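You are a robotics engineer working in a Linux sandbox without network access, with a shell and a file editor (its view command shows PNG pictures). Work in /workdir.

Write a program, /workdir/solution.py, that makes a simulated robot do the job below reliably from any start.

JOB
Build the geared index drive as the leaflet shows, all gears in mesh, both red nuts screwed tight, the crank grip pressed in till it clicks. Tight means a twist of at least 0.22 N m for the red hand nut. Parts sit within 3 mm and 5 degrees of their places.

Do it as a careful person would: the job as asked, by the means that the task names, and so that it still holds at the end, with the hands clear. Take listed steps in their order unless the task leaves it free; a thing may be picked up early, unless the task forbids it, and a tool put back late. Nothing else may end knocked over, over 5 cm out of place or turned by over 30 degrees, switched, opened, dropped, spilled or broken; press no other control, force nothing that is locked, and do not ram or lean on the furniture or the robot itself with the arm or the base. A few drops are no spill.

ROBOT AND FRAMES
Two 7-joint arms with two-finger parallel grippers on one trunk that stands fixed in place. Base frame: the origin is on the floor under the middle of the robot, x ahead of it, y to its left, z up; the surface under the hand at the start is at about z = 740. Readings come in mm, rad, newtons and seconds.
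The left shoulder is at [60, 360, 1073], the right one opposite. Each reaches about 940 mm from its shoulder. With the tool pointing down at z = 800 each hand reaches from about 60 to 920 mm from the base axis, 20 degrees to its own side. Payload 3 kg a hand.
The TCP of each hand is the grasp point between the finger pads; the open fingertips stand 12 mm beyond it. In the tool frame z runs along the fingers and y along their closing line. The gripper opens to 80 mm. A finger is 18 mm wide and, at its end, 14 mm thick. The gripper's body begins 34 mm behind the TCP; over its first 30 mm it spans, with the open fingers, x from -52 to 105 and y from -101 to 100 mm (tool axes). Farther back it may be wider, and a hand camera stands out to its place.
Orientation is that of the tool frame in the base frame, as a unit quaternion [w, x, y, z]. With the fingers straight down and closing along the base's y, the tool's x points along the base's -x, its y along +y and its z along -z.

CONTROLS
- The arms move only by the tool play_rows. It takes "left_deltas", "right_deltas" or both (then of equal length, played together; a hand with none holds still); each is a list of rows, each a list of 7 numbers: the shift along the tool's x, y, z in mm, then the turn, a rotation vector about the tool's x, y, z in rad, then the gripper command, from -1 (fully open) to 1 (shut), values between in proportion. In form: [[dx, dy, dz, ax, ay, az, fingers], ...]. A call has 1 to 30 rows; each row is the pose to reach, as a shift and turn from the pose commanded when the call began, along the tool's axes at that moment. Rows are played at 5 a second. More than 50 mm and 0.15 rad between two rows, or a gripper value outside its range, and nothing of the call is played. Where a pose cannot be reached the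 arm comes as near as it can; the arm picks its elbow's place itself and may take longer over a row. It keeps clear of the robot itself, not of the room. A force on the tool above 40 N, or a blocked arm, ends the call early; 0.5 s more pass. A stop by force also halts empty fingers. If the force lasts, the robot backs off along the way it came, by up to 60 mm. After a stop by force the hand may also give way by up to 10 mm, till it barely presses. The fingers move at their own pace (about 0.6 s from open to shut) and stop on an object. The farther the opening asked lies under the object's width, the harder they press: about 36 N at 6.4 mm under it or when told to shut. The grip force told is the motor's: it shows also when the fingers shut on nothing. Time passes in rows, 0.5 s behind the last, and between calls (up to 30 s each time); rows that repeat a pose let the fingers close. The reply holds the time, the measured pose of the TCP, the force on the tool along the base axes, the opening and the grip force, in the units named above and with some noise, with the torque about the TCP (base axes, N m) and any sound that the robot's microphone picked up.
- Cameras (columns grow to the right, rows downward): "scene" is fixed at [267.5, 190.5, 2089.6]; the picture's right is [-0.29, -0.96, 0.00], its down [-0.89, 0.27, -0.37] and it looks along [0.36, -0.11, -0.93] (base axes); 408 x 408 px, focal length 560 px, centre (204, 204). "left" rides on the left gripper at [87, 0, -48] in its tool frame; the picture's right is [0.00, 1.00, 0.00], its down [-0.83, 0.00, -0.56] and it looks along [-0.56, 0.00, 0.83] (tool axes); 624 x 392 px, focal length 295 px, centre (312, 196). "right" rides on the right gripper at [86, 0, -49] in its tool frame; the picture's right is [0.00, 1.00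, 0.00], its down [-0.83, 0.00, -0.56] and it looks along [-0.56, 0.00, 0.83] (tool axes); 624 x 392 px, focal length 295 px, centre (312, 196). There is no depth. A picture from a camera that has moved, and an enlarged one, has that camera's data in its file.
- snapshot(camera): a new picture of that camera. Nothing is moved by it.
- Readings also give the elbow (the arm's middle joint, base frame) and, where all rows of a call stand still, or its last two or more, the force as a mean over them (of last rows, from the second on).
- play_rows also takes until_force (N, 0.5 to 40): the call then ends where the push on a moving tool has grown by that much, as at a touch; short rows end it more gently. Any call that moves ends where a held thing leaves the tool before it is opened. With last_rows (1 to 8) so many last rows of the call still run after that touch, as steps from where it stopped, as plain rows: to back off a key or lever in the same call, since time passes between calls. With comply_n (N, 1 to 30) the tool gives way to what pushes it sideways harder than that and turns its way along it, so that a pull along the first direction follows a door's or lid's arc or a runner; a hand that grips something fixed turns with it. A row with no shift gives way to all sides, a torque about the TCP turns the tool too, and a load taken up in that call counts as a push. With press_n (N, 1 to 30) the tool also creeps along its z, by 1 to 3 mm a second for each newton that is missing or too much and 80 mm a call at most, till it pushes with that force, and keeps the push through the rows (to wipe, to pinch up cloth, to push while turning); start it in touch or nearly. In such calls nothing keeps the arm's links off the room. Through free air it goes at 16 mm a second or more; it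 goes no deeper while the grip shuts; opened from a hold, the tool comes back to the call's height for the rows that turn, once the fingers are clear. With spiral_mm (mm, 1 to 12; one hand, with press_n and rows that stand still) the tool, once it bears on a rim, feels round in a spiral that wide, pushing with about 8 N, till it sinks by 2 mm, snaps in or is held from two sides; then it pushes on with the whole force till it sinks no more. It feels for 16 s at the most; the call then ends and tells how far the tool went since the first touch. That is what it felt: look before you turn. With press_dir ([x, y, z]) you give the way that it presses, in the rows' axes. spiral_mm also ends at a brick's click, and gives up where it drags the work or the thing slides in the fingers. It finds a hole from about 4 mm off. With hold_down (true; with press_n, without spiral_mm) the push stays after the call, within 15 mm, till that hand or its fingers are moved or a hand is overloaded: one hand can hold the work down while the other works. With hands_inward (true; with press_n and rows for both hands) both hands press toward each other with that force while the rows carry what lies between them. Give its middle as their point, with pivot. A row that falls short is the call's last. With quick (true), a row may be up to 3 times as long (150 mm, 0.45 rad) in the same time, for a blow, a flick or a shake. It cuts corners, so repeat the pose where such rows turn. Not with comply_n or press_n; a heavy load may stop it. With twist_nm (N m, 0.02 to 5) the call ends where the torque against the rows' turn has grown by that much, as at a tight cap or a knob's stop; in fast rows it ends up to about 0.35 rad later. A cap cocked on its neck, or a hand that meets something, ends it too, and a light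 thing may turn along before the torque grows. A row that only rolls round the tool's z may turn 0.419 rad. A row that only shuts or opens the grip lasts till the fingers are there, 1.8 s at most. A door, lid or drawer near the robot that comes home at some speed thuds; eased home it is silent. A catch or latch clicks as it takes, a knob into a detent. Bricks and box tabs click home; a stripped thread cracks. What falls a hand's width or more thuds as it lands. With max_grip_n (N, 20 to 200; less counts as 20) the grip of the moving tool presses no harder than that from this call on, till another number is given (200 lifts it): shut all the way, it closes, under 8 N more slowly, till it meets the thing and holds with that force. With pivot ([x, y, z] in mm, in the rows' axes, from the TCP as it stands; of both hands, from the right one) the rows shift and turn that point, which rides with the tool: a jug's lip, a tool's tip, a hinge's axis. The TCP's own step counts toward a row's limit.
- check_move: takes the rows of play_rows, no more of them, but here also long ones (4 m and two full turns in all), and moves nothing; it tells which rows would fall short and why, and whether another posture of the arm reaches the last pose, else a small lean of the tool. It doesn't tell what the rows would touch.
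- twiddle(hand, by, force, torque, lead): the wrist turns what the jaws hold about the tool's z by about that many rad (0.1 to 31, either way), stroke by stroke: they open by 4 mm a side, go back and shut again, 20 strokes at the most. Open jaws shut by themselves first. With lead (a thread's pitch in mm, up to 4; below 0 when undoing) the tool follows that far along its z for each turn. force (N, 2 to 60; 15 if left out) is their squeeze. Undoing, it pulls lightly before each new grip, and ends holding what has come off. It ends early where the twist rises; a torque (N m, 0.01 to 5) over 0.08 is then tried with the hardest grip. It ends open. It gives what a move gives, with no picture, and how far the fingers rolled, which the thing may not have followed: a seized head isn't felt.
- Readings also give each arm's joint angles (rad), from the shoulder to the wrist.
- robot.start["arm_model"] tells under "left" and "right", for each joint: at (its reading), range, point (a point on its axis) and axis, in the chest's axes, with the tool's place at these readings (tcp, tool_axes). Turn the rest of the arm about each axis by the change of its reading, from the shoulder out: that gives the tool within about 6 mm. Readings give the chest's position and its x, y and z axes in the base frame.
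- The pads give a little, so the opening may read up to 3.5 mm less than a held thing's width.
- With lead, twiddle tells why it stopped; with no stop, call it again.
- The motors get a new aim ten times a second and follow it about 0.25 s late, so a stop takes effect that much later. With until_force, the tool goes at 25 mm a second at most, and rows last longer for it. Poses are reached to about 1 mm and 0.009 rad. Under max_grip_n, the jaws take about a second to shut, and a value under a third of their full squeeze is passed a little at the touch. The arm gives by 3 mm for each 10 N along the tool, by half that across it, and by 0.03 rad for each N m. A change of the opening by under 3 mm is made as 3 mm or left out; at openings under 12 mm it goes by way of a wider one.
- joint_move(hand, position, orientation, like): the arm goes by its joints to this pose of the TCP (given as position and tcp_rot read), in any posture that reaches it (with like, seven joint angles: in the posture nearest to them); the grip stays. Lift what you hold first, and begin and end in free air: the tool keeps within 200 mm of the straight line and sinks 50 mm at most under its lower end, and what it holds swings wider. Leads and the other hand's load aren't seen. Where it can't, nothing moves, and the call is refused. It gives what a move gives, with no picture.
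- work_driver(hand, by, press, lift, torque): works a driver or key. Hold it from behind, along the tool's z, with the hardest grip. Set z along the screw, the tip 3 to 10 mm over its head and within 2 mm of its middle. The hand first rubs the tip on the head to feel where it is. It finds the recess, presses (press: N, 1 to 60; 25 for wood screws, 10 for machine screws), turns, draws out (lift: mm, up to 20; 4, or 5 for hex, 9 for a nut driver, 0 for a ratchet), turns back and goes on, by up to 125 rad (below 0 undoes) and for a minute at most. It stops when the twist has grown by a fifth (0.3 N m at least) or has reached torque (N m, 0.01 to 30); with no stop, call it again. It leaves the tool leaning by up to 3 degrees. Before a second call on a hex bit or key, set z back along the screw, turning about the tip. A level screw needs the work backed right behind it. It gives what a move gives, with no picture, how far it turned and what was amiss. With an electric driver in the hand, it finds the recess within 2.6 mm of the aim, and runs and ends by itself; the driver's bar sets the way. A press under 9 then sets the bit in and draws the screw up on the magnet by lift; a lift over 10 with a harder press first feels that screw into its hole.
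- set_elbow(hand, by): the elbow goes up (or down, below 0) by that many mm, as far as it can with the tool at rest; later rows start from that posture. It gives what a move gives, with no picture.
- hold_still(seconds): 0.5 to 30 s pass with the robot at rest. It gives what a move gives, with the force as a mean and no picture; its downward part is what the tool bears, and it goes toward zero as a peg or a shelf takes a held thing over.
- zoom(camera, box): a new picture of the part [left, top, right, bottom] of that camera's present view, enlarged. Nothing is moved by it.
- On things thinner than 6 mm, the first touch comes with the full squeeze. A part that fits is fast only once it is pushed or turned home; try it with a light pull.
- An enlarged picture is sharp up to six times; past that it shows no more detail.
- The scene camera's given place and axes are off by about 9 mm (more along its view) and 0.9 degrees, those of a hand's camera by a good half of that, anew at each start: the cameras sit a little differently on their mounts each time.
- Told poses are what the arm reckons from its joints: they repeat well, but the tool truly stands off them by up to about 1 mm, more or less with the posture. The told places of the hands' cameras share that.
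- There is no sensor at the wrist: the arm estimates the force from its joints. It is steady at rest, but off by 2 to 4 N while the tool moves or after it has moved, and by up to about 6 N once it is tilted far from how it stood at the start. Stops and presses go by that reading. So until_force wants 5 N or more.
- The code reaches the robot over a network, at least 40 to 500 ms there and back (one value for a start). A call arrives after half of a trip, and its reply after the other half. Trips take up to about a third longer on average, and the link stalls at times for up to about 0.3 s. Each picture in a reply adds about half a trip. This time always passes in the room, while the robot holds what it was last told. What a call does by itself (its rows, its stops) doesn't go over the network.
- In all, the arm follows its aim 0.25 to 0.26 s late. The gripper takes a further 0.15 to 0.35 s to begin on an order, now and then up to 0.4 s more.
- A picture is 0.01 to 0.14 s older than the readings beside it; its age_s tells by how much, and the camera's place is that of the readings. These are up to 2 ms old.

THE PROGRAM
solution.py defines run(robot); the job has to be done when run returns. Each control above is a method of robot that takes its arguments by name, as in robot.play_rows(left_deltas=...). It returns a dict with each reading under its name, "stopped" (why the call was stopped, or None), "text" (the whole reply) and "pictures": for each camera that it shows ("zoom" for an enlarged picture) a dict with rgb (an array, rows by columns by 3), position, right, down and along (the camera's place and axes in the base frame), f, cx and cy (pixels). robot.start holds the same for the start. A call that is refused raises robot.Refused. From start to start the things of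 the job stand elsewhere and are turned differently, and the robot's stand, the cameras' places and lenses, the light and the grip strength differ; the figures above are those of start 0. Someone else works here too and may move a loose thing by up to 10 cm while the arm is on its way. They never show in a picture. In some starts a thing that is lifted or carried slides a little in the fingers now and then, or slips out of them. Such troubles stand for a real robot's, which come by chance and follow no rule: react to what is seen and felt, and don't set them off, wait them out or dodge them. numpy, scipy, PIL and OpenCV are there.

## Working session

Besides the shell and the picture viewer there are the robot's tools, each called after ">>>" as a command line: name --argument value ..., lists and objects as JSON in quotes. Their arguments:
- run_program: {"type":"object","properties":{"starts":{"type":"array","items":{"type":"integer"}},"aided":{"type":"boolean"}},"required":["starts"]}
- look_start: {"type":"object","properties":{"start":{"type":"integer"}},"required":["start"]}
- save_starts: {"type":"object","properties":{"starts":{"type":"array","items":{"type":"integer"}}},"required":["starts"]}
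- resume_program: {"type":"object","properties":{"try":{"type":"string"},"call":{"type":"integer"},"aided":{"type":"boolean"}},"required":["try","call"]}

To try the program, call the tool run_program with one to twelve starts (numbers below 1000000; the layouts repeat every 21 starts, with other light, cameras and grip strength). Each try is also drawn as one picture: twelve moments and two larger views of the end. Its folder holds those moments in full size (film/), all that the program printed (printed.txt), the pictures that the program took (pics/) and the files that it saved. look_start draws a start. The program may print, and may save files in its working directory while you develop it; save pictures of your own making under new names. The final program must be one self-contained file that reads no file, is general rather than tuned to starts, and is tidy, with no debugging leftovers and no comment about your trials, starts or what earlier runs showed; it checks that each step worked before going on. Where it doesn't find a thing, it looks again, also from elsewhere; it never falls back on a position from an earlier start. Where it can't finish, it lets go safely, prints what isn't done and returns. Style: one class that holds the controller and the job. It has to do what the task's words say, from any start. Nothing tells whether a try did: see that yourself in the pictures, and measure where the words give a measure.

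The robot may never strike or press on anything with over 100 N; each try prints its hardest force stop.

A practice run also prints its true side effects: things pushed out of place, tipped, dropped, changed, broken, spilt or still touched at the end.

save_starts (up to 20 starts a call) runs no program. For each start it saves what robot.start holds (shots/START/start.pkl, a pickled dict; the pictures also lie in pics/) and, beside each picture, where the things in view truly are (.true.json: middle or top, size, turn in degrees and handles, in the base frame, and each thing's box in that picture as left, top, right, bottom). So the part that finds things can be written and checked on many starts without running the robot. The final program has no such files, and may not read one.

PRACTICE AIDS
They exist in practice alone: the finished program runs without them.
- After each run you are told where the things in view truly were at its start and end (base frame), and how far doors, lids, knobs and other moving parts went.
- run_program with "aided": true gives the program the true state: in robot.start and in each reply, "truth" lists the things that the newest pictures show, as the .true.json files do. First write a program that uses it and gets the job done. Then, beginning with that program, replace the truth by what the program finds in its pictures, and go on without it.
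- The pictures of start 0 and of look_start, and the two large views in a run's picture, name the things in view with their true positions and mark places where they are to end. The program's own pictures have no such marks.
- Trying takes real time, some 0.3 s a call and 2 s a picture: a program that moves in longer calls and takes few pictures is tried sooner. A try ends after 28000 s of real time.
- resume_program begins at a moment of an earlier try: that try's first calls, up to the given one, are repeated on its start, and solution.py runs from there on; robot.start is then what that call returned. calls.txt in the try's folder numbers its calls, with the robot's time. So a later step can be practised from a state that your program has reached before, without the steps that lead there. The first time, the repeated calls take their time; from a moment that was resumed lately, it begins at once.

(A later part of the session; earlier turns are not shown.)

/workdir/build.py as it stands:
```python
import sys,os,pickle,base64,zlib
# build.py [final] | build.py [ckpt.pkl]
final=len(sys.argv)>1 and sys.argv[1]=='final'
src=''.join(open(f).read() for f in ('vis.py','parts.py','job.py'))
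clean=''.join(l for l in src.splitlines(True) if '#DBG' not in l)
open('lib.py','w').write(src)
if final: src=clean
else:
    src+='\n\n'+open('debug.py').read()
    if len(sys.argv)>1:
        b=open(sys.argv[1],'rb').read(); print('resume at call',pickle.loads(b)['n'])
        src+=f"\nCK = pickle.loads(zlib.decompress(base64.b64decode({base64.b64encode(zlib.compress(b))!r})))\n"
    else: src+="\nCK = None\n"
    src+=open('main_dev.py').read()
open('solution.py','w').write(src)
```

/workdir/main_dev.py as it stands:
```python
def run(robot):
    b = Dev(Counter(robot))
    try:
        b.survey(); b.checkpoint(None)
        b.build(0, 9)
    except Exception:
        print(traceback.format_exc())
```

```bash
cd /workdir && ls && wc -l vis.py parts.py job.py debug.py main_dev.py build.py && cat vis.py
```

```text
build.py
cal0.pkl
debug.py
devtools.py
explore_lib.py
job.py
lib.py
main_dev.py
mont.py
parts.py
pics
runs
shots
showlog.py
solution.py
start0
t1.py
t2.py
t3.py
t4.py
t5.py
t6.py
vis.py
  237 vis.py
  209 parts.py
  793 job.py
   53 debug.py
    7 main_dev.py
   15 build.py
 1314 total
from itertools import product
from types import SimpleNamespace

import cv2
import numpy as np
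from scipy.optimize import least_squares
from scipy.spatial.transform import Rotation

# ---------------------------------------------------------------- poses (4 x 4, mm)

def frame(at=(0, 0, 0), turn=(0, 0, 0)):
    """Pose from a position and a rotation vector."""
    pose = np.eye(4)
    pose[:3, :3] = cv2.Rodrigues(np.array(turn, float))[0]
    pose[:3, 3] = at
    return pose


def flat(x, y, z, yaw=0.0):
    """Upright pose, turned by yaw about the vertical."""
    return frame((x, y, z), (0, 0, yaw))


def inverse(pose):
    out = np.eye(4)
    out[:3, :3] = pose[:3, :3].T
    out[:3, 3] = -pose[:3, :3].T @ pose[:3, 3]
    return out


def apply(pose, points):
    return np.asarray(points, float) @ pose[:3, :3].T + pose[:3, 3]


def turn_of(pose):
    return Rotation.from_matrix(pose[:3, :3]).as_rotvec()


def yaw_of(pose):
    return np.arctan2(pose[1, 0], pose[0, 0])


def lean_of(pose):
    return np.arccos(np.clip(pose[2, 2], -1, 1))


def wrap(angle, period=2 * np.pi):
    return (angle + period / 2) % period - period / 2


def norm(vector):
    return np.linalg.norm(vector, axis=-1)


# ---------------------------------------------------------------- shapes

def circle(radius, at=(0, 0)):
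    a = np.linspace(0, 2 * np.pi, 48, endpoint=False)
    return np.c_[np.cos(a), np.sin(a)] * radius + at


def oblong(length, width, at=(0, 0)):
    return np.array([[1, 1], [-1, 1], [-1, -1], [1, -1]]) * [length / 2, width / 2] + at


def prism(outline, low, high, holes=(), rims=(0, 1), sides=True):
    """An outline drawn up from low to high; rims and sides name the edges that show."""
    origin = outline.min(0) - 1
    cell = max(0.2, np.ptp(outline, axis=0).max() / 700)
    size = np.ceil((outline.max(0) + 1 - origin) / cell).astype(int)
    mask = np.zeros(size[::-1], np.uint8)
    for ring, value in [(outline, 1)] + [(hole, 0) for hole in holes]:
        cv2.fillPoly(mask, [np.round((ring - origin) / cell * 16).astype(np.int32)], value, shift=4)
    mask = cv2.erode(mask, np.ones((3, 3), np.uint8), iterations=2)
    radii = norm(outline - outline.mean(0))
    is_round = len(outline) > 8 and np.ptp(radii) < 0.01
    return SimpleNamespace(outline=outline, holes=list(holes), low=low, high=high, rims=rims, sides=sides,
                           origin=origin, cell=cell, mask=mask, radius=radii[0] if is_round else None)


def ring_samples(ring, step):
    """Evenly spaced points and tangents round a closed line."""
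    sides = np.roll(ring, -1, 0) - ring
    lengths = norm(sides)
    ends = np.cumsum(lengths)
    count = max(16, int(ends[-1] / step))
    along = (np.arange(count) + 0.5) * ends[-1] / count
    i = np.searchsorted(ends, along)
    tangents = sides[i] / lengths[i, None]
    return ring[i] + tangents * (along - ends[i] + lengths[i])[:, None], tangents


def edges_of(solids, eye, step):
    """Points and tangents on the edges of a shape, as seen from eye (in the shape's frame)."""
    points, tangents = [], []
    for solid in solids:
        for rim in solid.rims:
            for ring in [solid.outline] + solid.holes:
                p, t = ring_samples(ring, step)
                points.append(np.c_[p, np.full(len(p), (solid.low, solid.high)[rim])])
                tangents.append(np.c_[t, np.zeros(len(t))])
        if not solid.sides:
            continue
        feet = solid.outline if len(solid.outline) == 4 else []
        if solid.radius:
            centre = solid.outline.mean(0)
            offset = eye[:2] - centre
            if norm(offset) > 1.5 * solid.radius:
                a = np.arctan2(offset[1], offset[0]) + np.array([-1, 1]) * np.arccos(solid.radius / norm(offset))
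                feet = centre + solid.radius * np.c_[np.cos(a), np.sin(a)]
        z = np.arange(solid.low + step, solid.high - step / 2, step)
        for foot in feet:
            points.append(np.c_[np.tile(foot, (len(z), 1)), z])
            tangents.append(np.tile([0., 0, 1], (len(z), 1)))
    return np.vstack(points), np.vstack(tangents)


def hidden(points, eye, solids):
    """Which points have one of the solids between them and the eye (all in the solids' frame)."""
    rays = eye - points
    rays[np.abs(rays) < 1e-6] = 1e-6
    out = np.zeros(len(points), bool)
    for solid in solids:
        a = (np.r_[solid.origin, solid.low + 0.3] - points) / rays
        b = (np.r_[solid.outline.max(0), solid.high - 0.3] - points) / rays
        enter = np.minimum(a, b).max(1).clip(0, None)
        leave = np.maximum(a, b).min(1).clip(None, 1)
        i = np.flatnonzero((leave > enter) & ~out)
        t = enter[i, None] + (leave - enter)[i, None] * np.linspace(0, 1, 24)
        cells = np.rint((points[i, None, :2] + t[..., None] * rays[i, None, :2] - solid.origin) / solid.cell).astype(int)
        rows, columns = solid.mask.shape
        out[i] = solid.mask[cells[..., 1].clip(0, rows - 1), cells[..., 0].clip(0, columns - 1)].any(1)
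    return out


# ---------------------------------------------------------------- pictures

def make_view(picture, mount=np.eye(4), blockers=()):
    """A picture with its camera's told pose, its corrected pose and what may hide things in it."""
    told = np.eye(4)
    axes = np.c_[picture["right"], picture["down"], picture["along"]]
    told[:3, :3] = Rotation.from_matrix(axes).as_matrix()
    told[:3, 3] = picture["position"]
    image = cv2.GaussianBlur(picture["rgb"].astype(np.float32), (0, 0), 0.8)
    return SimpleNamespace(image=image, told=told, pose=told @ mount, f=picture["f"], blockers=list(blockers),
                           centre=np.array([picture["cx"], picture["cy"]]) - 0.5, size=np.array(image.shape[1::-1]))


def project(view, points):
    local = apply(inverse(view.pose), points)
    return view.centre + view.f * local[..., :2] / local[..., 2:].clip(1, None)


def sample(image, pixels):
    pixels = np.ascontiguousarray(pixels, np.float32)
    return cv2.remap(image, pixels, None, cv2.INTER_LINEAR, borderMode=cv2.BORDER_REPLICATE)


def in_sight(view, points, margin=4):
    """Which world points lie inside the picture with nothing known in front of them."""
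    pixels = project(view, points)
    seen = np.all((pixels > margin) & (pixels < view.size - 1 - margin), axis=1)
    for solids, pose in view.blockers:
        back = inverse(pose)
        seen[seen] = ~hidden(apply(back, points[seen]), apply(back, view.pose[:3, 3]), solids)
    return seen


def visible_edges(view, solids, pose, spacing=5):
    """The shape's edge points that the view shows: shape frame, pixels and normals in the picture."""
    eye = apply(inverse(pose), view.pose[:3, 3])
    points, tangents = edges_of(solids, eye, max(0.6, spacing * norm(eye) / view.f))
    seen = in_sight(view, apply(pose, points))
    seen[seen] = ~hidden(points[seen], eye, solids)
    points, tangents = points[seen], tangents[seen]
    pixels = project(view, apply(pose, points))
    along = project(view, apply(pose, points + 0.1 * tangents)) - pixels
    along /= norm(along)[:, None] + 1e-9
    return points, pixels, np.c_[-along[:, 1], along[:, 0]]


def edge_profiles(view, pixels, normals, reach):
    """Contrast across each edge point, in whole pixels out to reach on either side."""
    steps = np.arange(-reach - 1, reach + 2)
    line = pixels[:, None] + normals[:, None] * steps[:, None]
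    side = normals[:, None, ::-1] * [1.2, -1.2]
    colour = (sample(view.image, line - side) + sample(view.image, line) + sample(view.image, line + side)) / 3
    return norm(colour[:, 2:] - colour[:, :-2]) / np.sqrt(colour[:, 1:-1].mean(2) + 40)


def nearest_edges(view, pixels, normals, reach):
    """Offset to the likeliest picture edge along each normal, and a weight that is 0 where none shows."""
    contrast = edge_profiles(view, pixels, normals, reach + 1)
    before, middle, after = contrast[:, :-2], contrast[:, 1:-1], contrast[:, 2:]
    steps = np.arange(-reach, reach + 1)
    merit = np.sqrt(middle) * ((middle >= before) & (middle > after)) * np.exp(-(steps / reach) ** 2)
    rows, i = np.arange(len(pixels)), merit.argmax(1)
    a, b, c = before[rows, i], middle[rows, i], after[rows, i]
    offsets = steps[i] + (0.5 * (a - c) / np.minimum(a - 2 * b + c, -1e-6)).clip(-0.5, 0.5)
    return offsets, ((b - 0.3) / 0.9).clip(0, 1) * (merit[rows, i] > 0)


def fit_edges(views, solids, model, spread, reaches):
    """Fit parameters so that the shape's edges lie on those in the views.

    model(x, view) gives the shape's pose in that view; x starts at zero, within about spread.
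    reaches are the search widths of the rounds in mm. Returns x and the share of edges that were met.
    """
    spread = np.array(spread, float)
    x = np.zeros(len(spread))
    share = 0.0
    for reach in reaches:
        slopes, misses, weights, scales = [], [], [], []
        for view in views:
            pose = model(x, view)
            points, pixels, normals = visible_edges(view, solids, pose)
            if len(points) < 8:
                continue
            world = apply(pose, points)
            per_mm = view.f / np.median(apply(inverse(view.pose), world)[:, 2])
            width = int(np.clip(round(reach * per_mm), 2, 60))
            offsets, weight = nearest_edges(view, pixels, normals, width)
            moved = [project(view, apply(model(x + d, view), points)) - pixels for d in np.diag(spread * 1e-3)]
            slopes.append(np.array([(m * normals).sum(1) * 1e3 for m in moved]).T)
            misses.append(offsets)
            weights.append(weight)
            scales.append(np.full(len(points), 0.3 * width))
        if not slopes:
            return x, 0.0
        slope, miss, weight, scale = np.vstack(slopes), *map(np.concatenate, (misses, weights, scales))
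        step = np.zeros(len(x))
        for _ in range(6):
            w = weight / (1 + ((miss - slope @ step) / scale) ** 2) ** 2 / (2 * scale) ** 2
            step = np.linalg.solve((slope.T * w) @ slope + np.eye(len(x)), slope.T @ (w * miss) - x / spread)
        x = x + step * spread
        share = np.mean((np.abs(miss - slope @ step) < 1.6 * scale) * np.minimum(1, 2 * weight))
    return x, share
```

```bash
cd /workdir && cat parts.py
```

```text
# ---------------------------------------------------------------- the kit

def toothed(teeth):
    """Outline of a module 4 gear with a tooth on its x axis."""
    flank = np.array([(-5.1, 2.65), (-2.5, 2.75), (0, 2.45), (2, 1.8), (3.6, 1.0)]) + [2 * teeth, 0]
    tooth = np.vstack([flank * [1, -1], flank[::-1]]) @ [1, 1j]
    ring = np.concatenate([tooth * np.exp(2j * np.pi * k / teeth) for k in range(teeth)])
    return np.c_[ring.real, ring.imag]


def lobed():
    a = np.linspace(0, 2 * np.pi, 72, endpoint=False)
    return np.c_[np.cos(a), np.sin(a)] * (16.2 + 1.8 * np.cos(6 * a))[:, None]


def surface_points(solids, step=4.0):
    """Points over a shape's sides and tops, for keeping clear of it."""
    points = []
    for solid in solids:
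        ring = ring_samples(solid.outline, step)[0]
        for z in np.linspace(solid.low, solid.high, int((solid.high - solid.low) / 7) + 2):
            points.append(np.c_[ring, np.full(len(ring), z)])
        stride = int(2 * step / solid.cell)
        top = np.argwhere(solid.mask[::stride, ::stride])[:, ::-1] * stride * solid.cell + solid.origin
        points.append(np.c_[top, np.full(len(top), solid.high)])
    return np.vstack(points)


def grasp(width, floor, middle, step=None, first=0.0, spots=(0,)):
    """Jaws across width, with their tips at height floor and their hold about height middle.

    The closing line lies at first plus any multiple of step degrees (any way if None), at x = each of spots.
    """
    angles = np.radians(first + np.arange(0, 360, step or 15))
    return SimpleNamespace(width=width, floor=floor, middle=middle, angles=angles, spots=spots)


def kind(name, solids, face, colour, folds, grasps=()):
    """A sort of thing. face indexes the solid whose top is looked for; it looks the same in folds turns (0: round)."""
    cloud = surface_points(solids)
    corners = len(solids[face].outline)
    pitch = 2 * np.pi / (corners // 10 if corners > 100 else max(2, folds))
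    return SimpleNamespace(name=name, solids=solids, face=solids[face], colour=np.array(colour), folds=folds,
                           pitch=pitch, grasps=grasps, cloud=cloud, height=max(s.high for s in solids),
                           radius=norm(cloud[:, :2]).max())


# Pins of the base, from the middle of its top: x, y, height.
LEFT_STUD, MIDDLE_AXLE, INDEX_AXLE, RIGHT_STUD = (-112, 20, 72), (-45, 20, 52), (39, 20, 52), (118, 20, 72)
CRANK_AXLE = (-81, -42.35, 44)
PINS = LEFT_STUD, MIDDLE_AXLE, INDEX_AXLE, RIGHT_STUD, CRANK_AXLE
BASE_HEIGHT, BOARD_HEIGHT = 18.0, 9.0
BORE = circle(4.2)

# Colours are log(R/G), log(B/G) and log brightness, each less the bench top's.
BASE = kind("base", [prism(oblong(315.6, 206), -18, -5.5, rims=(1,), sides=False),
                     prism(oblong(289.2, 179.2), -6, 0, rims=(1,), sides=False)]
            + [prism(circle(4, pin[:2]), 0, pin[2] - 1) for pin in PINS], 0, (0.26, -0.45, 0.45), 1)
BOARD = kind("peg board", [prism(oblong(195, 125), 0, BOARD_HEIGHT)], 0, (0.3, -0.44, 0.08), 2)
WHITE_SPACER = kind("white spacer", [prism(circle(11.93), 0, 8, [BORE])], 0, (0.18, -0.18, 0.62), 0,
                    [grasp(24, 1.8, 5)])
BLUE_SPACER = kind("blue spacer", [prism(circle(11.93), 0, 21, [BORE])], 0, (-0.27, 0.27, -0.16), 0,
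                   [grasp(24, 6, 13)])
MIDDLE_GEAR = kind("middle gear", [prism(toothed(24), 0, 12), prism(oblong(17.8, 17.8), 12, 24, [BORE])],
                   0, (0.27, -0.54, 0.3), 4, [grasp(18, 13.5, 19, 90)])
CRANK_GEAR = kind("crank gear", [prism(toothed(12), 0, 12), prism(circle(12.95), 12, 28),
                                 prism(oblong(17.8, 17.8), 28, 40, [BORE])],
                  0, (0.56, -0.55, -0.14), 4, [grasp(18, 29.5, 35, 90), grasp(26, 14, 21)])
PINION = kind("pinion", [prism(toothed(12), 0, 12, [oblong(18.8, 18.8)])], 0, (0.45, -0.39, -0.41), 4,
              [grasp(54, 1.5, 7, 30, 15)])
INDEX_GEAR = kind("index gear", [prism(toothed(30), 0, 12), prism(circle(14.95), 12, 23.5, [BORE])]
                  + [prism(apply(flat(0, 0, 0, k * np.pi / 3), np.c_[oblong(14.8, 3.7, (42, 0)), np.zeros(4)])[:, :2],
                           11.9, 12, rims=(1,), sides=False) for k in range(6)],
                  0, (0.23, -0.37, 0.45), 6, [grasp(30, 13.5, 18.5)])
PILLAR = kind("pillar", [prism(circle(9.95), 0, 45, [circle(4.4)])], 0, (0.38, -0.47, 0.2), 0,
              [grasp(20, 31, 38)])
BRIDGE = kind("bridge", [prism(oblong(262, 28), 0, 12, [circle(4.4, (x, 0)) for x in (-115, -48, 36, 115)])],
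              0, (0.56, -0.51, -0.05), 1, [grasp(28, 1.5, 7, 180, 90, (0, -40, 40, -80, 80, -110, 110))])
NUT = kind("nut", [prism(circle(11), 0, 6), prism(lobed(), 6, 19, [circle(5.4)])], 1, (0.97, -0.34, -0.12), 6,
           [grasp(32, 4, 12, 60, 30)])
ARM = kind("crank arm", [prism(oblong(57.8, 31.8), 0, 12, [oblong(18.9, 18.9, (-13, 0)), oblong(8.6, 8.6, (17, 0))])],
           0, (0.25, -0.39, 0.38), 1, [grasp(32, 1.5, 7, 180, 90), grasp(58, 1.5, 7, 180)])
GRIP = kind("crank grip", [prism(oblong(8, 8), 0, 10), prism(circle(7), 10, 16), prism(circle(10.3), 16, 41)],
            2, (0.38, -0.32, -0.51), 0, [grasp(21, 24, 31)])


# ---------------------------------------------------------------- finding things

def tones(image):
    logs = np.log(image + 6)
    return np.dstack([logs[..., 0] - logs[..., 1], logs[..., 2] - logs[..., 1], np.log(image.mean(2) + 6)])


def bench_tones(view):
    """The view's colours measured against those of the blue bench top."""
    colours = tones(view.image)
    blueness = colours[..., 1] - colours[..., 0]
    return colours - np.median(colours[blueness > np.percentile(blueness, 97) - 0.25], axis=0)


def is_bench(colours):
    return (np.abs(colours[..., 1] - colours[..., 0]) < 0.3) & (colours[..., 2] > -1.0)


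def likeness(colours, colour):
    return np.exp(-0.5 * (((colours - colour) / [0.11, 0.11, 0.35]) ** 2).sum(-1))


def plan_view(view, z, cell):
    """A level grid of world points at height z under the view, their pixels, and which are in the picture."""
    eye, along = view.pose[:3, 3], view.pose[:3, 2]
    centre = eye + along * (z - eye[2]) / along[2]
    steps = np.arange(-1, 1, cell / (1.1 * (eye[2] - z) + 40)) * (1.1 * (eye[2] - z) + 40)
    points = np.stack([*np.meshgrid(centre[0] + steps, centre[1] + steps), np.full((len(steps),) * 2, z)], -1)
    pixels = project(view, points)
    inside = np.all((pixels > 1) & (pixels < view.size - 2), axis=-1)
    return points, pixels, inside


def candidates(view, sort, level, count=4):
    """Likely upright poses of a thing whose origin is at height level, by its top's outline and colour."""
    cell = 1.2 if sort.radius < 70 else 2.0
    face = sort.face
    points, pixels, inside = plan_view(view, level + face.high, cell)
    image = sample(view.image, pixels)
    gx, gy = (cv2.Sobel(image, cv2.CV_32F, *d, scale=0.25) for d in ((1, 0), (0, 1)))
    doubled = ((gx + 1j * gy) ** 2).sum(2)
    strength = np.sqrt(np.abs(doubled) / (image.mean(2) + 40))
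    doubled *= inside * np.minimum(1, strength / 1.5) / (np.abs(doubled) + 1e-6)
    layers = np.dstack([doubled.real, doubled.imag, likeness(sample(bench_tones(view), pixels), sort.colour) * inside])
    layers = cv2.GaussianBlur(layers.astype(np.float32), (0, 0), 0.8)
    rim, tangents = (np.vstack(v) @ [1, 1j] for v in zip(*(ring_samples(r, cell) for r in [face.outline] + face.holes)))
    stride = max(1, int(cell / face.cell))
    top = (np.argwhere(face.mask[::stride, ::stride])[:, ::-1] * stride * face.cell + face.origin) @ [1, 1j]
    half = int(np.abs(rim).max() / cell) + 2
    yaws = np.arange(0, sort.pitch, 1.6 / half) if sort.folds else [0.0]
    best, best_yaw = np.full(inside.shape, -9.0), np.zeros(inside.shape)
    for yaw in yaws:
        turn = np.exp(1j * yaw)
        pattern = np.zeros((2 * half + 1, 2 * half + 1, 3), np.float32)
        normals = -(tangents * turn) ** 2
        for layer, spots, values in ((0, rim, normals.real), (1, rim, normals.imag), (2, top, 0.6)):
            spots = spots * turn / cell + half * (1 + 1j)
            np.add.at(pattern[..., layer], (np.rint(spots.imag).astype(int), np.rint(spots.real).astype(int)),
                      values / len(spots))
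        score = np.pad(cv2.matchTemplate(layers, pattern, cv2.TM_CCORR), half)
        best_yaw[score > best] = yaw
        best = np.maximum(best, score)
    found = []
    for _ in range(count):
        row, column = np.unravel_index(best.argmax(), best.shape)
        if best[row, column] < 0.45:
            break
        found.append(flat(*points[row, column, :2], level, best_yaw[row, column]))
        cv2.circle(best, (int(column), int(row)), min(half, 15), -9, -1)
    return found


def top_likeness(view, sort, pose):
    """How well the colour of the thing's top, where it shows, suits its sort."""
    face = sort.face
    stride = max(1, int(np.sqrt(face.mask.sum() / 300)))
    top = np.argwhere(face.mask[::stride, ::stride])[:, ::-1] * stride * face.cell + face.origin
    top = np.c_[top, np.full(len(top), face.high)]
    top = apply(pose, top[~hidden(top, apply(inverse(pose), view.pose[:3, 3]), sort.solids)])
    top = top[in_sight(view, top)]
    if len(top) < 20:
        return 0.0
    colour = np.median(sample(bench_tones(view), project(view, top)[None])[0], axis=0)
    top_likeness.last = colour  #DBG
    return likeness(colour, sort.colour)


def fit_pose(views, sort, pose, spread, reaches):
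    """Refine a pose; spread is how far it may be off along and about its own x, y and z."""
    spread = np.array(spread, float)
    if not sort.folds:
        spread[5] = 0
    free = np.flatnonzero(spread)

    def model(x, view=None):
        change = np.zeros(6)
        change[free] = x
        return pose @ frame(change[:3], change[3:])

    x, share = fit_edges(views, sort.solids, model, spread[free], reaches)
    return model(x), share


def fit_any_turn(views, sort, pose, spread, reaches):
    """Refine a pose, trying each turn in which the outline alone looks the same."""
    pose, share = fit_pose(views, sort, pose, spread, reaches)
    turns = np.arange(sort.pitch, 2 * np.pi / sort.folds - 0.01, sort.pitch) if sort.folds else []
    if share < 0.4 or not len(turns):
        return pose, share
    others = [fit_pose(views, sort, pose @ flat(0, 0, 0, a), spread, reaches[-1:]) for a in [0, *turns]]
    return fit_pose(views, sort, max(others, key=lambda fit: fit[1])[0], spread, reaches[-2:])


def find(view, sort, level):
    """Things of this sort standing at this level in the view, as (merit, pose), the best first."""
    found = []
    for pose in candidates(view, sort, level):
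        pose, share = fit_any_turn([view], sort, pose, (3, 3, 1.5, 0, 0, 0.05), (3, 2, 1.5))
        if share > 0.45 and in_sight(view, apply(pose, sort.cloud)).mean() > 0.6:
            found.append((share * top_likeness(view, sort, pose) ** 0.3, pose))
    return sorted(found, key=lambda f: -f[0])
```

```bash
cd /workdir && sed -n 1,420p job.py
```

```text
# ---------------------------------------------------------------- the hand

SIDE = {"left": 1, "right": -1}
FINGERS_DOWN = np.diag([-1.0, 1, -1, 1])
FINGERTIP = 12.0
SLEEVES = "white spacer", "blue spacer", "pillar"


def tool_pose(at, yaw, tilt=0.0):
    """Fingers down, leaning by tilt away from the camera's side; at yaw 0 the camera is on the robot's side."""
    return flat(*at, yaw) @ frame(turn=(0, -tilt, 0)) @ FINGERS_DOWN


def raised(pose, by):
    return frame((0, 0, by)) @ pose


def heading(tool):
    return np.arctan2(-tool[0, 1], tool[1, 1])


def finger_solids(opening):
    """The fingers, a little oversize, as they hide things from the camera."""
    return [prism(oblong(width, thick, (0, side * (opening / 2 + middle))), low, high)
            for side in (1, -1) for width, thick, middle, low, high in ((21, 16, 8.5, -7, 13.5), (25, 22, 18, -40, -5))]


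def hand_boxes(opening):
    """The hand as boxes (middle, half size) in the tool frame; the first two are the pads, short of their tips."""
    pads = [((0, side * (opening / 2 + 7.5), 1.5), (9.5, 7.5, 7.5)) for side in (1, -1)]
    shanks = [((0, side * (opening / 2 + 17.5), -20), (11, 9.5, 14)) for side in (1, -1)]
    return np.array(pads + shanks + [((0, 0, -87), (22, 103, 53)), ((-37, 0, -64), (16, 17, 20)),
                                     ((67, 0, -74), (46, 15, 27)), ((0, 0, -180), (48, 48, 80))])


def box_gap(points, pose, boxes):
    """Least distance from world points to boxes that stand in the frame pose."""
    local = apply(inverse(pose), points)
    local = local[np.all(np.abs(local) < np.max(np.abs(boxes[:, 0]) + boxes[:, 1], axis=0) + 40, axis=1)]
    outside = np.abs(local[:, None] - boxes[:, 0]) - boxes[:, 1]
    return np.min(norm(outside.clip(0, None)) + outside.max(-1).clip(None, 0), initial=40)


def lowest(pose, boxes):
    return np.min(apply(pose, boxes[:, 0])[:, 2] - boxes[:, 1] @ np.abs(pose[2, :3]))


def bounds(sort):
    low, high = sort.cloud.min(0), sort.cloud.max(0)
    return np.array([[(low + high) / 2, (high - low) / 2]])


def hold_pose(way, angle, spot, tilt):
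    """The tool in a part's frame for one way of grasping it."""
    reach = (way.middle - way.floor - 9 * abs(np.sin(tilt))) / np.cos(tilt)
    return tool_pose((spot, 0, way.middle), angle - np.pi / 2, tilt) @ frame((0, 0, reach - FINGERTIP))


# ---------------------------------------------------------------- the job

class Builder:
    """Finds the kit with the hand cameras and builds the drive in the leaflet's order."""

    def __init__(self, robot):
        self.robot = robot
        self.state = dict(robot.start)
        self.jaw = {hand: 80.0 for hand in SIDE}
        self.mount = {hand: np.eye(4) for hand in SIDE}
        self.lens = {hand: inverse(self.tool(hand)) @ make_view(robot.start["pictures"][hand]).told for hand in SIDE}
        self.cameras = {hand: robot.start["pictures"][hand] for hand in SIDE}
        self.arms = {hand: self.measure_arm(hand) for hand in SIDE}
        self.base = None
        self.bench = None
        self.leaflet = np.zeros((0, 3))
        self.board = self.new_part(BOARD)
        middle = self.new_part(MIDDLE_GEAR, MIDDLE_AXLE, 8)
        crank = self.new_part(CRANK_GEAR, CRANK_AXLE, 8, middle)
        pinion = self.new_part(PINION, MIDDLE_AXLE, 20, middle)
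        arm = self.new_part(ARM, CRANK_AXLE, 36, crank)
        self.parts = [self.new_part(WHITE_SPACER, MIDDLE_AXLE, 0), self.new_part(WHITE_SPACER, CRANK_AXLE, 0),
                      self.new_part(BLUE_SPACER, INDEX_AXLE, 0), middle, crank, pinion,
                      self.new_part(INDEX_GEAR, INDEX_AXLE, 21, pinion),
                      self.new_part(PILLAR, LEFT_STUD, 0), self.new_part(PILLAR, RIGHT_STUD, 0),
                      self.new_part(BRIDGE, (3, 20, 72), 45),
                      self.new_part(NUT, LEFT_STUD, 57), self.new_part(NUT, RIGHT_STUD, 57),
                      arm, self.new_part(GRIP, CRANK_AXLE, 38, arm)]

    @staticmethod
    def new_part(sort, pin=None, level=0, mate=None):
        """pose is in the world while loose, in the tool while in hand, and in the base's frame once fitted."""
        return SimpleNamespace(sort=sort, pin=pin, level=level, mate=mate, pose=None, hand=None, fitted=False)

    # ------------------------------------------------------------ arms

    def call(self, control, **arguments):
        reply = getattr(self.robot, control)(**arguments)
        self.state.update(reply)
        return reply

    def tool(self, hand):
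        w, x, y, z = self.state[f"{hand}_tcp_rot"]
        return frame(self.state[f"{hand}_position"], Rotation.from_quat([x, y, z, w]).as_rotvec())

    def opening(self, hand):
        return self.state[f"{hand}_gripper_width"]

    def measure_arm(self, hand):
        model = self.state["arm_model"][hand]
        shoulder, elbow, wrist = np.array(model["point"])[[0, 3, 4]]
        offset = np.array(model["tcp"]) - wrist
        along = abs(offset @ model["axis"][6])
        return SimpleNamespace(shoulder=self.state["chest position"] + shoulder @ np.array(self.state["chest axes"]),
                               span=norm(elbow - shoulder) + norm(wrist - elbow), along=along,
                               across=np.sqrt(offset @ offset - along ** 2), roll=model["range"][6])

    def spare_reach(self, hand, tool):
        """How far the arm is from being stretched out at this pose."""
        arm = self.arms[hand]
        line = tool[:3, 3] - arm.along * tool[:3, 2] - arm.shoulder
        along = line @ tool[:3, 2]
        return arm.span - np.hypot(norm(line - along * tool[:3, 2]) - arm.across, along)

    def roll(self, hand, tool):
        """The last joint's angle at this pose, about, and the arm's bearing."""
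        arm = self.arms[hand]
        line = tool[:3, 3] - arm.along * tool[:3, 2] - arm.shoulder
        bearing, middle = np.arctan2(line[1], line[0]), np.mean(arm.roll)
        return middle + wrap(SIDE[hand] * (heading(tool) - bearing) - middle), bearing

    def reaches(self, hand, tool, spare=8):
        low, high = self.arms[hand].roll
        return self.spare_reach(hand, tool) > spare and low + 0.2 < self.roll(hand, tool)[0] < high - 0.1

    def pulled_in(self, hand, tool, spare=25):
        """The pose, slid toward the shoulder as far as it takes to reach it."""
        toward = (self.arms[hand].shoulder - tool[:3, 3]) * [1, 1, 0]
        for _ in range(80):
            if self.spare_reach(hand, tool) > spare:
                break
            tool = frame(5 * toward / norm(toward)) @ tool
        return tool

    def between(self, hand, start, goal, step, pace=1.0):
        """Poses up to goal, turning the way that the wrist allows; pace above 1 turns late, below 1 early."""
        yaws = [bearing + SIDE[hand] * roll for roll, bearing in (self.roll(hand, start), self.roll(hand, goal))]
        leans = [flat(0, 0, 0, -yaw) @ pose for yaw, pose in zip(yaws, (start, goal))]
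        lean = turn_of(inverse(leans[0]) @ leans[1])
        line = goal[:3, 3] - start[:3, 3]
        turn = np.hypot(yaws[1] - yaws[0], norm(lean)) * max(1, pace)
        count = int(max(norm(line) * max(1, 1 / pace) / step, turn / min(0.13, step / 200))) + 1
        poses = []
        for t in np.arange(1, count + 1) / count:
            gone, turned = (t, t ** pace) if pace >= 1 else (t ** (1 / pace), t)
            pose = flat(0, 0, 0, yaws[0] + turned * (yaws[1] - yaws[0])) @ leans[0] @ frame(turn=turned * lean)
            pose[:3, 3] = start[:3, 3] + gone * line
            poses.append(pose)
        return poses

    def play(self, hand, steps, **options):
        """Play poses given in the tool's present frame; a held thing that gets away ends the step."""
        rows = [[*map(float, step[:3, 3]), *map(float, turn_of(step)), 1 - self.jaw[hand] / 40] for step in steps]
        reply = self.call("play_rows", **{f"{hand}_deltas": rows}, **options)
        self.check_hold(hand)
        return reply

    def check_hold(self, hand):
        part = self.held(hand)
        if part and self.opening(hand) < min(way.width for way in part.sort.grasps) - 7:
            part.hand = part.pose = None
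            raise RuntimeError(f"the {part.sort.name} slipped out of the fingers")

    def follow(self, hand, poses, **options):
        """Go through world poses; returns why the arm stopped early, if it did."""
        for i in range(0, len(poses), 22):
            back = inverse(self.tool(hand))
            reply = self.play(hand, [back @ pose for pose in poses[i:i + 22]], **options)
            if reply["stopped"]:
                return reply["stopped"]
        return None

    def move(self, hand, goal, step=40, **options):
        return self.follow(hand, self.between(hand, self.tool(hand), goal, step), **options)

    def rise(self, hand, by, step=15, **options):
        return self.move(hand, raised(self.tool(hand), by), step, **options)

    def settle(self, hand, goal):
        """Close the last tenths of a millimetre."""
        for _ in range(4):
            miss = inverse(self.tool(hand)) @ goal
            if norm(miss[:3, 3]) < 0.3 and norm(turn_of(miss)) < 0.004:
                break
            self.move(hand, goal, 15)

    def set_jaws(self, hand, opening):
        self.jaw[hand] = float(np.clip(opening, 0, 80))
        self.play(hand, [np.eye(4)])

    def travel(self, hand, goal):
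        """Go to goal: straight up, across just over everything in the way, and straight down."""
        start, cloud = self.tool(hand), self.obstacles()
        best = None
        for level in min(start[2, 3], goal[2, 3]) + np.array([0, 20, 40, 60, 90, 120, 160]):
            ends = [raised(pose, max(0, level - pose[2, 3])) for pose in (start, goal)]
            for pace in (1, 2.5, 0.4):
                across = self.between(hand, *ends, 30 if self.held(hand) else 45, pace)
                gap = min(min(self.gap(hand, pose, cloud), self.spare_reach(hand, pose) + 10) for pose in across)
                if best is None or gap > best[0] + 1:
                    best = gap, ends, across
                if gap > 14:
                    break
            if best[0] > 14:
                break
        gap, ends, across = best
        if gap < 3:
            raise RuntimeError("no clear way for the hand")
        up = self.between(hand, start, ends[0], 25) if ends[0][2, 3] > start[2, 3] else []
        down = self.between(hand, ends[1], goal, 25) if ends[1][2, 3] > goal[2, 3] else []
        stopped = self.follow(hand, up + up[-1:] + across + (across[-1:] + down if down else []))
        if stopped or norm(self.tool(hand)[:3, 3] - goal[:3, 3]) > 8:
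            raise RuntimeError(f"the {hand} hand didn't get there ({stopped})")

    def park(self, hand):
        shoulder = self.arms[hand].shoulder
        place = shoulder + [470, 0, -90]
        if norm(self.tool(hand)[:3, 3] - place) > 20:
            self.travel(hand, tool_pose(place, 0))

    def take_turn(self, hand):
        """Get the other hand out of this one's way."""
        other = "left" if hand == "right" else "right"
        if SIDE[other] * self.tool(other)[1, 3] < 330 or self.tool(other)[2, 3] < self.bench_level() + 200:
            self.park(other)

    # ------------------------------------------------------------ what stands where

    def bench_level(self):
        return 740.0 if self.base is None else self.base[2, 3] - BASE_HEIGHT

    def held(self, hand):
        return next((part for part in self.parts if part.hand == hand), None)

    def pose_of(self, part):
        if part.hand:
            return self.tool(part.hand) @ part.pose
        return self.base @ part.pose if part.fitted else part.pose

    def standing(self, but=None):
        """Sort and pose of each known thing that isn't in a hand."""
        things = [(p.sort, self.pose_of(p)) for p in self.parts + [self.board]
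                  if p.pose is not None and not p.hand and p is not but]
        return things + ([] if self.base is None or but is BASE else [(BASE, self.base)])

    def obstacles(self, but=None):
        return np.vstack([self.leaflet] + [apply(pose, sort.cloud) for sort, pose in self.standing(but)])

    def hand_gap(self, tool, opening, cloud):
        boxes = hand_boxes(opening)
        return min(box_gap(cloud, tool, boxes), lowest(tool, boxes) - self.bench_level())

    def gap(self, hand, tool, cloud):
        """Room round the hand and what it carries."""
        gap, part = self.hand_gap(tool, self.opening(hand), cloud), self.held(hand)
        if part:
            pose, boxes = tool @ part.pose, bounds(part.sort)
            gap = min(gap, box_gap(cloud, pose, boxes), lowest(pose, boxes) - self.bench_level())
        return gap

    # ------------------------------------------------------------ looking

    def look(self, hand, points=None):
        """A view from the hand's camera: all of it, or enlarged to show these world points."""
        if points is None:
            picture = self.robot.snapshot(camera=hand)["pictures"][hand]
        else:
            camera = self.camera_at(hand, self.tool(hand))
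            pixels = project(camera, points).clip(0, camera.size)
            half = camera.size / 2 * np.clip(np.max((np.ptp(pixels, axis=0) + 24) / camera.size), 1 / 6, 1)
            middle = np.clip((pixels.min(0) + pixels.max(0)) / 2, half, camera.size - half)
            box = [int(round(v)) for v in (*(middle - half), *(middle + half))]
            picture = self.robot.zoom(camera=hand, box=box)["pictures"]["zoom"]
        view = make_view(picture, self.mount[hand])
        view.tool = view.told @ inverse(self.lens[hand])
        view.fingers = finger_solids(self.opening(hand))
        return view

    def camera_at(self, hand, tool):
        """The view that the hand would have from a pose, without its picture."""
        camera = self.cameras[hand]
        return SimpleNamespace(pose=tool @ self.lens[hand] @ self.mount[hand], f=camera["f"], tool=tool,
                               centre=np.array([camera["cx"], camera["cy"]]), fingers=finger_solids(self.opening(hand)),
                               size=np.array(camera["rgb"].shape[1::-1]))

    def screened(self, views, but=None):
        """Tell the views what is known to stand in them, other than the thing looked for."""
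        for view in views:
            view.blockers = [(view.fingers, view.tool)] + [(sort.solids, pose) for sort, pose in self.standing(but)]
            view.blockers += [(p.sort.solids, view.tool @ p.pose) for p in self.parts if p.hand and p is not but]
        return views

    def find_base(self):
        """First rough pose of the base, before the cameras are calibrated."""
        level = self.bench_level() + BASE_HEIGHT
        for x, y, z, yaw in ((560, 100, 300, 0), (480, 250, 360, 0), (480, -50, 360, 0), (620, 100, 360, -0.6)):
            self.take_turn("left")
            self.travel("left", tool_pose((x, y, level + z), yaw))
            views = self.screened([self.look("left")])
            fits = [self.fit_base_roughly(views, pose @ flat(0, 0, 0, turn))
                    for pose in candidates(views[0], BASE, level) for turn in (0, np.pi)]
            pose, share = max(fits, key=lambda fit: fit[1], default=(None, 0))
            self.note("base", share, pose)  #DBG
            if share > 0.7:
                self.base = flat(*pose[:2, 3], level, yaw_of(pose))
                return
        raise RuntimeError("the base wasn't found")

    @staticmethod
    def fit_base_roughly(views, pose):
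        """Fit the rim to the bench top's border first, which nothing else resembles, then all edges."""
        view = views[0]
        wood = cv2.GaussianBlur(200 * np.float32(~is_bench(bench_tones(view))), (0, 0), 1.5)
        border = SimpleNamespace(**{**vars(view), "image": np.dstack([wood] * 3)})
        rim = SimpleNamespace(solids=BASE.solids[:1], folds=1)
        pose, _ = fit_pose([border], rim, pose, (15, 15, 10, 0.015, 0.015, 0.05), (30, 20, 12, 8, 5))
        return fit_pose(views, BASE, pose, (3, 3, 3, 0.015, 0.015, 0.01), (5, 3, 2, 2))

    def calibrate(self, hand):
        """Find how the camera truly sits on the hand, from views of the base in differing poses."""
        self.take_turn(hand)
        aim = apply(self.base, (0, 0, 20)) - [0, 20 * (1 - SIDE[hand]), 0]
        views, seen = [], []
        for yaw, tilt in ((0, 0), (0, 22), (60, -10), (-75, 0), (-150, -28), (-150, 0), (-30, -20), (30, 10)):
            tool = tool_pose((0, 0, 0), np.radians(SIDE[hand] * yaw), np.radians(tilt))
            camera = tool @ self.lens[hand]
            self.travel(hand, self.pulled_in(hand, frame(aim - 250 * camera[:3, 2] - camera[:3, 3]) @ tool))
            view = self.screened([self.look(hand)], BASE)[0]
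            pose, share = self.fit_base_roughly([view], self.base)
            self.note("calibration view", share, pose)  #DBG
            if share > 0.7:
                views.append(view)
                seen.append(inverse(view.pose) @ pose)
            if len(views) == 6:
                break
        if len(views) < 4:
            raise RuntimeError(f"the {hand} camera couldn't be calibrated")
        corners = np.array([(x, y, z) for x in (-100, 100) for y in (-50, 50) for z in (0, 50)])

        def misses(x):
            mount, base = frame(x[:3], x[3:6] / 100), self.base @ flat(*x[6:9], x[9] / 100)
            return np.ravel([apply(v.told @ mount @ pose, corners) - apply(base, corners) for v, pose in zip(views, seen)])

        fit = least_squares(misses, np.zeros(10), loss="soft_l1", f_scale=0.5)
        self.note("mount", fit.x, np.std(fit.fun), np.abs(fit.fun).max())  #DBG
        if np.median(np.abs(fit.fun)) > 1:
            raise RuntimeError(f"the {hand} camera's views don't agree")
        self.mount[hand] = frame(fit.x[:3], fit.x[3:6] / 100)
        self.base = self.base @ flat(*fit.x[6:9], fit.x[9] / 100)
        self.lens[hand] = inverse(self.tool(hand)) @ views[-1].told
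        for view in views:
            view.pose = view.told @ self.mount[hand]
        return views

    def view_from(self, hand, x, y, height, yaw=0.0):
        """A whole view from over a spot given from the base's middle."""
        self.take_turn(hand)
        if self.jaw[hand] < 80 and not self.held(hand):
            self.jaw[hand] = 80.0
        self.travel(hand, self.pulled_in(hand, tool_pose(self.base[:3, 3] + [x, y, height], yaw)))
        return self.look(hand)

    def survey(self):
        """Calibrate both cameras and find the bench top, the leaflet and every part."""
        self.find_base()
        views = self.calibrate("right")[:1]
        views += [self.view_from("right", x, y, 215) for x, y in ((-70, -320), (50, -280))]
        views += self.calibrate("left")[:1]
        views += [self.view_from("left", x, y, 215) for x, y in ((-170, 0), (50, 60), (60, 280), (-70, 290))]
        for sort in {part.sort.name: part.sort for part in self.parts + [self.board]}.values():
            self.spot(sort, views, self.usual_level(sort))
        self.map_bench(views)

    def usual_level(self, sort):
        return self.bench_level() + (BOARD_HEIGHT if sort.name in SLEEVES else
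                                     BOARD_HEIGHT + 1 if sort is GRIP else 0)

    def spot(self, sort, views, level):
        """Give the parts of this sort whose place isn't known the best finds that are no known thing."""
        found = [f for view in self.screened(views) for f in find(view, sort, level)]
        found.sort(key=lambda f: -f[0])
        self.note("spot", sort.name, [(round(m, 2), p[:3, 3].round()) for m, p in found])  #DBG
        for merit, pose in found:
            part = next((p for p in self.parts + [self.board] if p.sort is sort and p.pose is None), None)
            taken = any(norm(other[:3, 3] - pose[:3, 3]) < 15 for _, other in self.standing())
            if part and merit > 0.5 and not taken:
                part.pose = pose

    def map_bench(self, views):
        """The outline of the bench top, and the leaflet as a leaning wall behind the base."""
        tops, feet = [], []
        for view in self.screened(views):
            points, pixels, inside = plan_view(view, self.bench_level(), 5.0)
            inside[inside] = in_sight(view, points[inside])
            colours = sample(bench_tones(view), pixels)
            blue = cv2.erode(np.uint8(is_bench(colours) & (colours[..., 1] - colours[..., 0] > -0.15) & inside), None)
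            tops.append(points[blue > 0, :2])
            paper = cv2.erode(np.uint8((likeness(colours, (0.17, -0.2, 0.4)) > 0.3) & inside), np.ones((2, 2)))
            feet.append(points[paper > 0])
        self.bench = cv2.convexHull(np.float32(np.vstack(tops)))
        feet = apply(inverse(self.base), np.vstack(feet))
        feet = feet[(feet[:, 1] > 140) & (np.abs(feet[:, 0]) < 400)]
        walls = []
        for x in range(-400, 400, 10):
            column = np.sort(feet[np.abs(feet[:, 0] - x) <= 5, 1])
            if len(column) > 8:
                walls += [(x, column[2] - 5 + 0.42 * z, z - BASE_HEIGHT) for z in range(0, 280, 12)]
        self.leaflet = apply(self.base, np.reshape(walls, (-1, 3)))
        self.note("leaflet", self.leaflet[::24 * 5, :2].round().tolist(), "bench", cv2.boundingRect(self.bench))  #DBG
```

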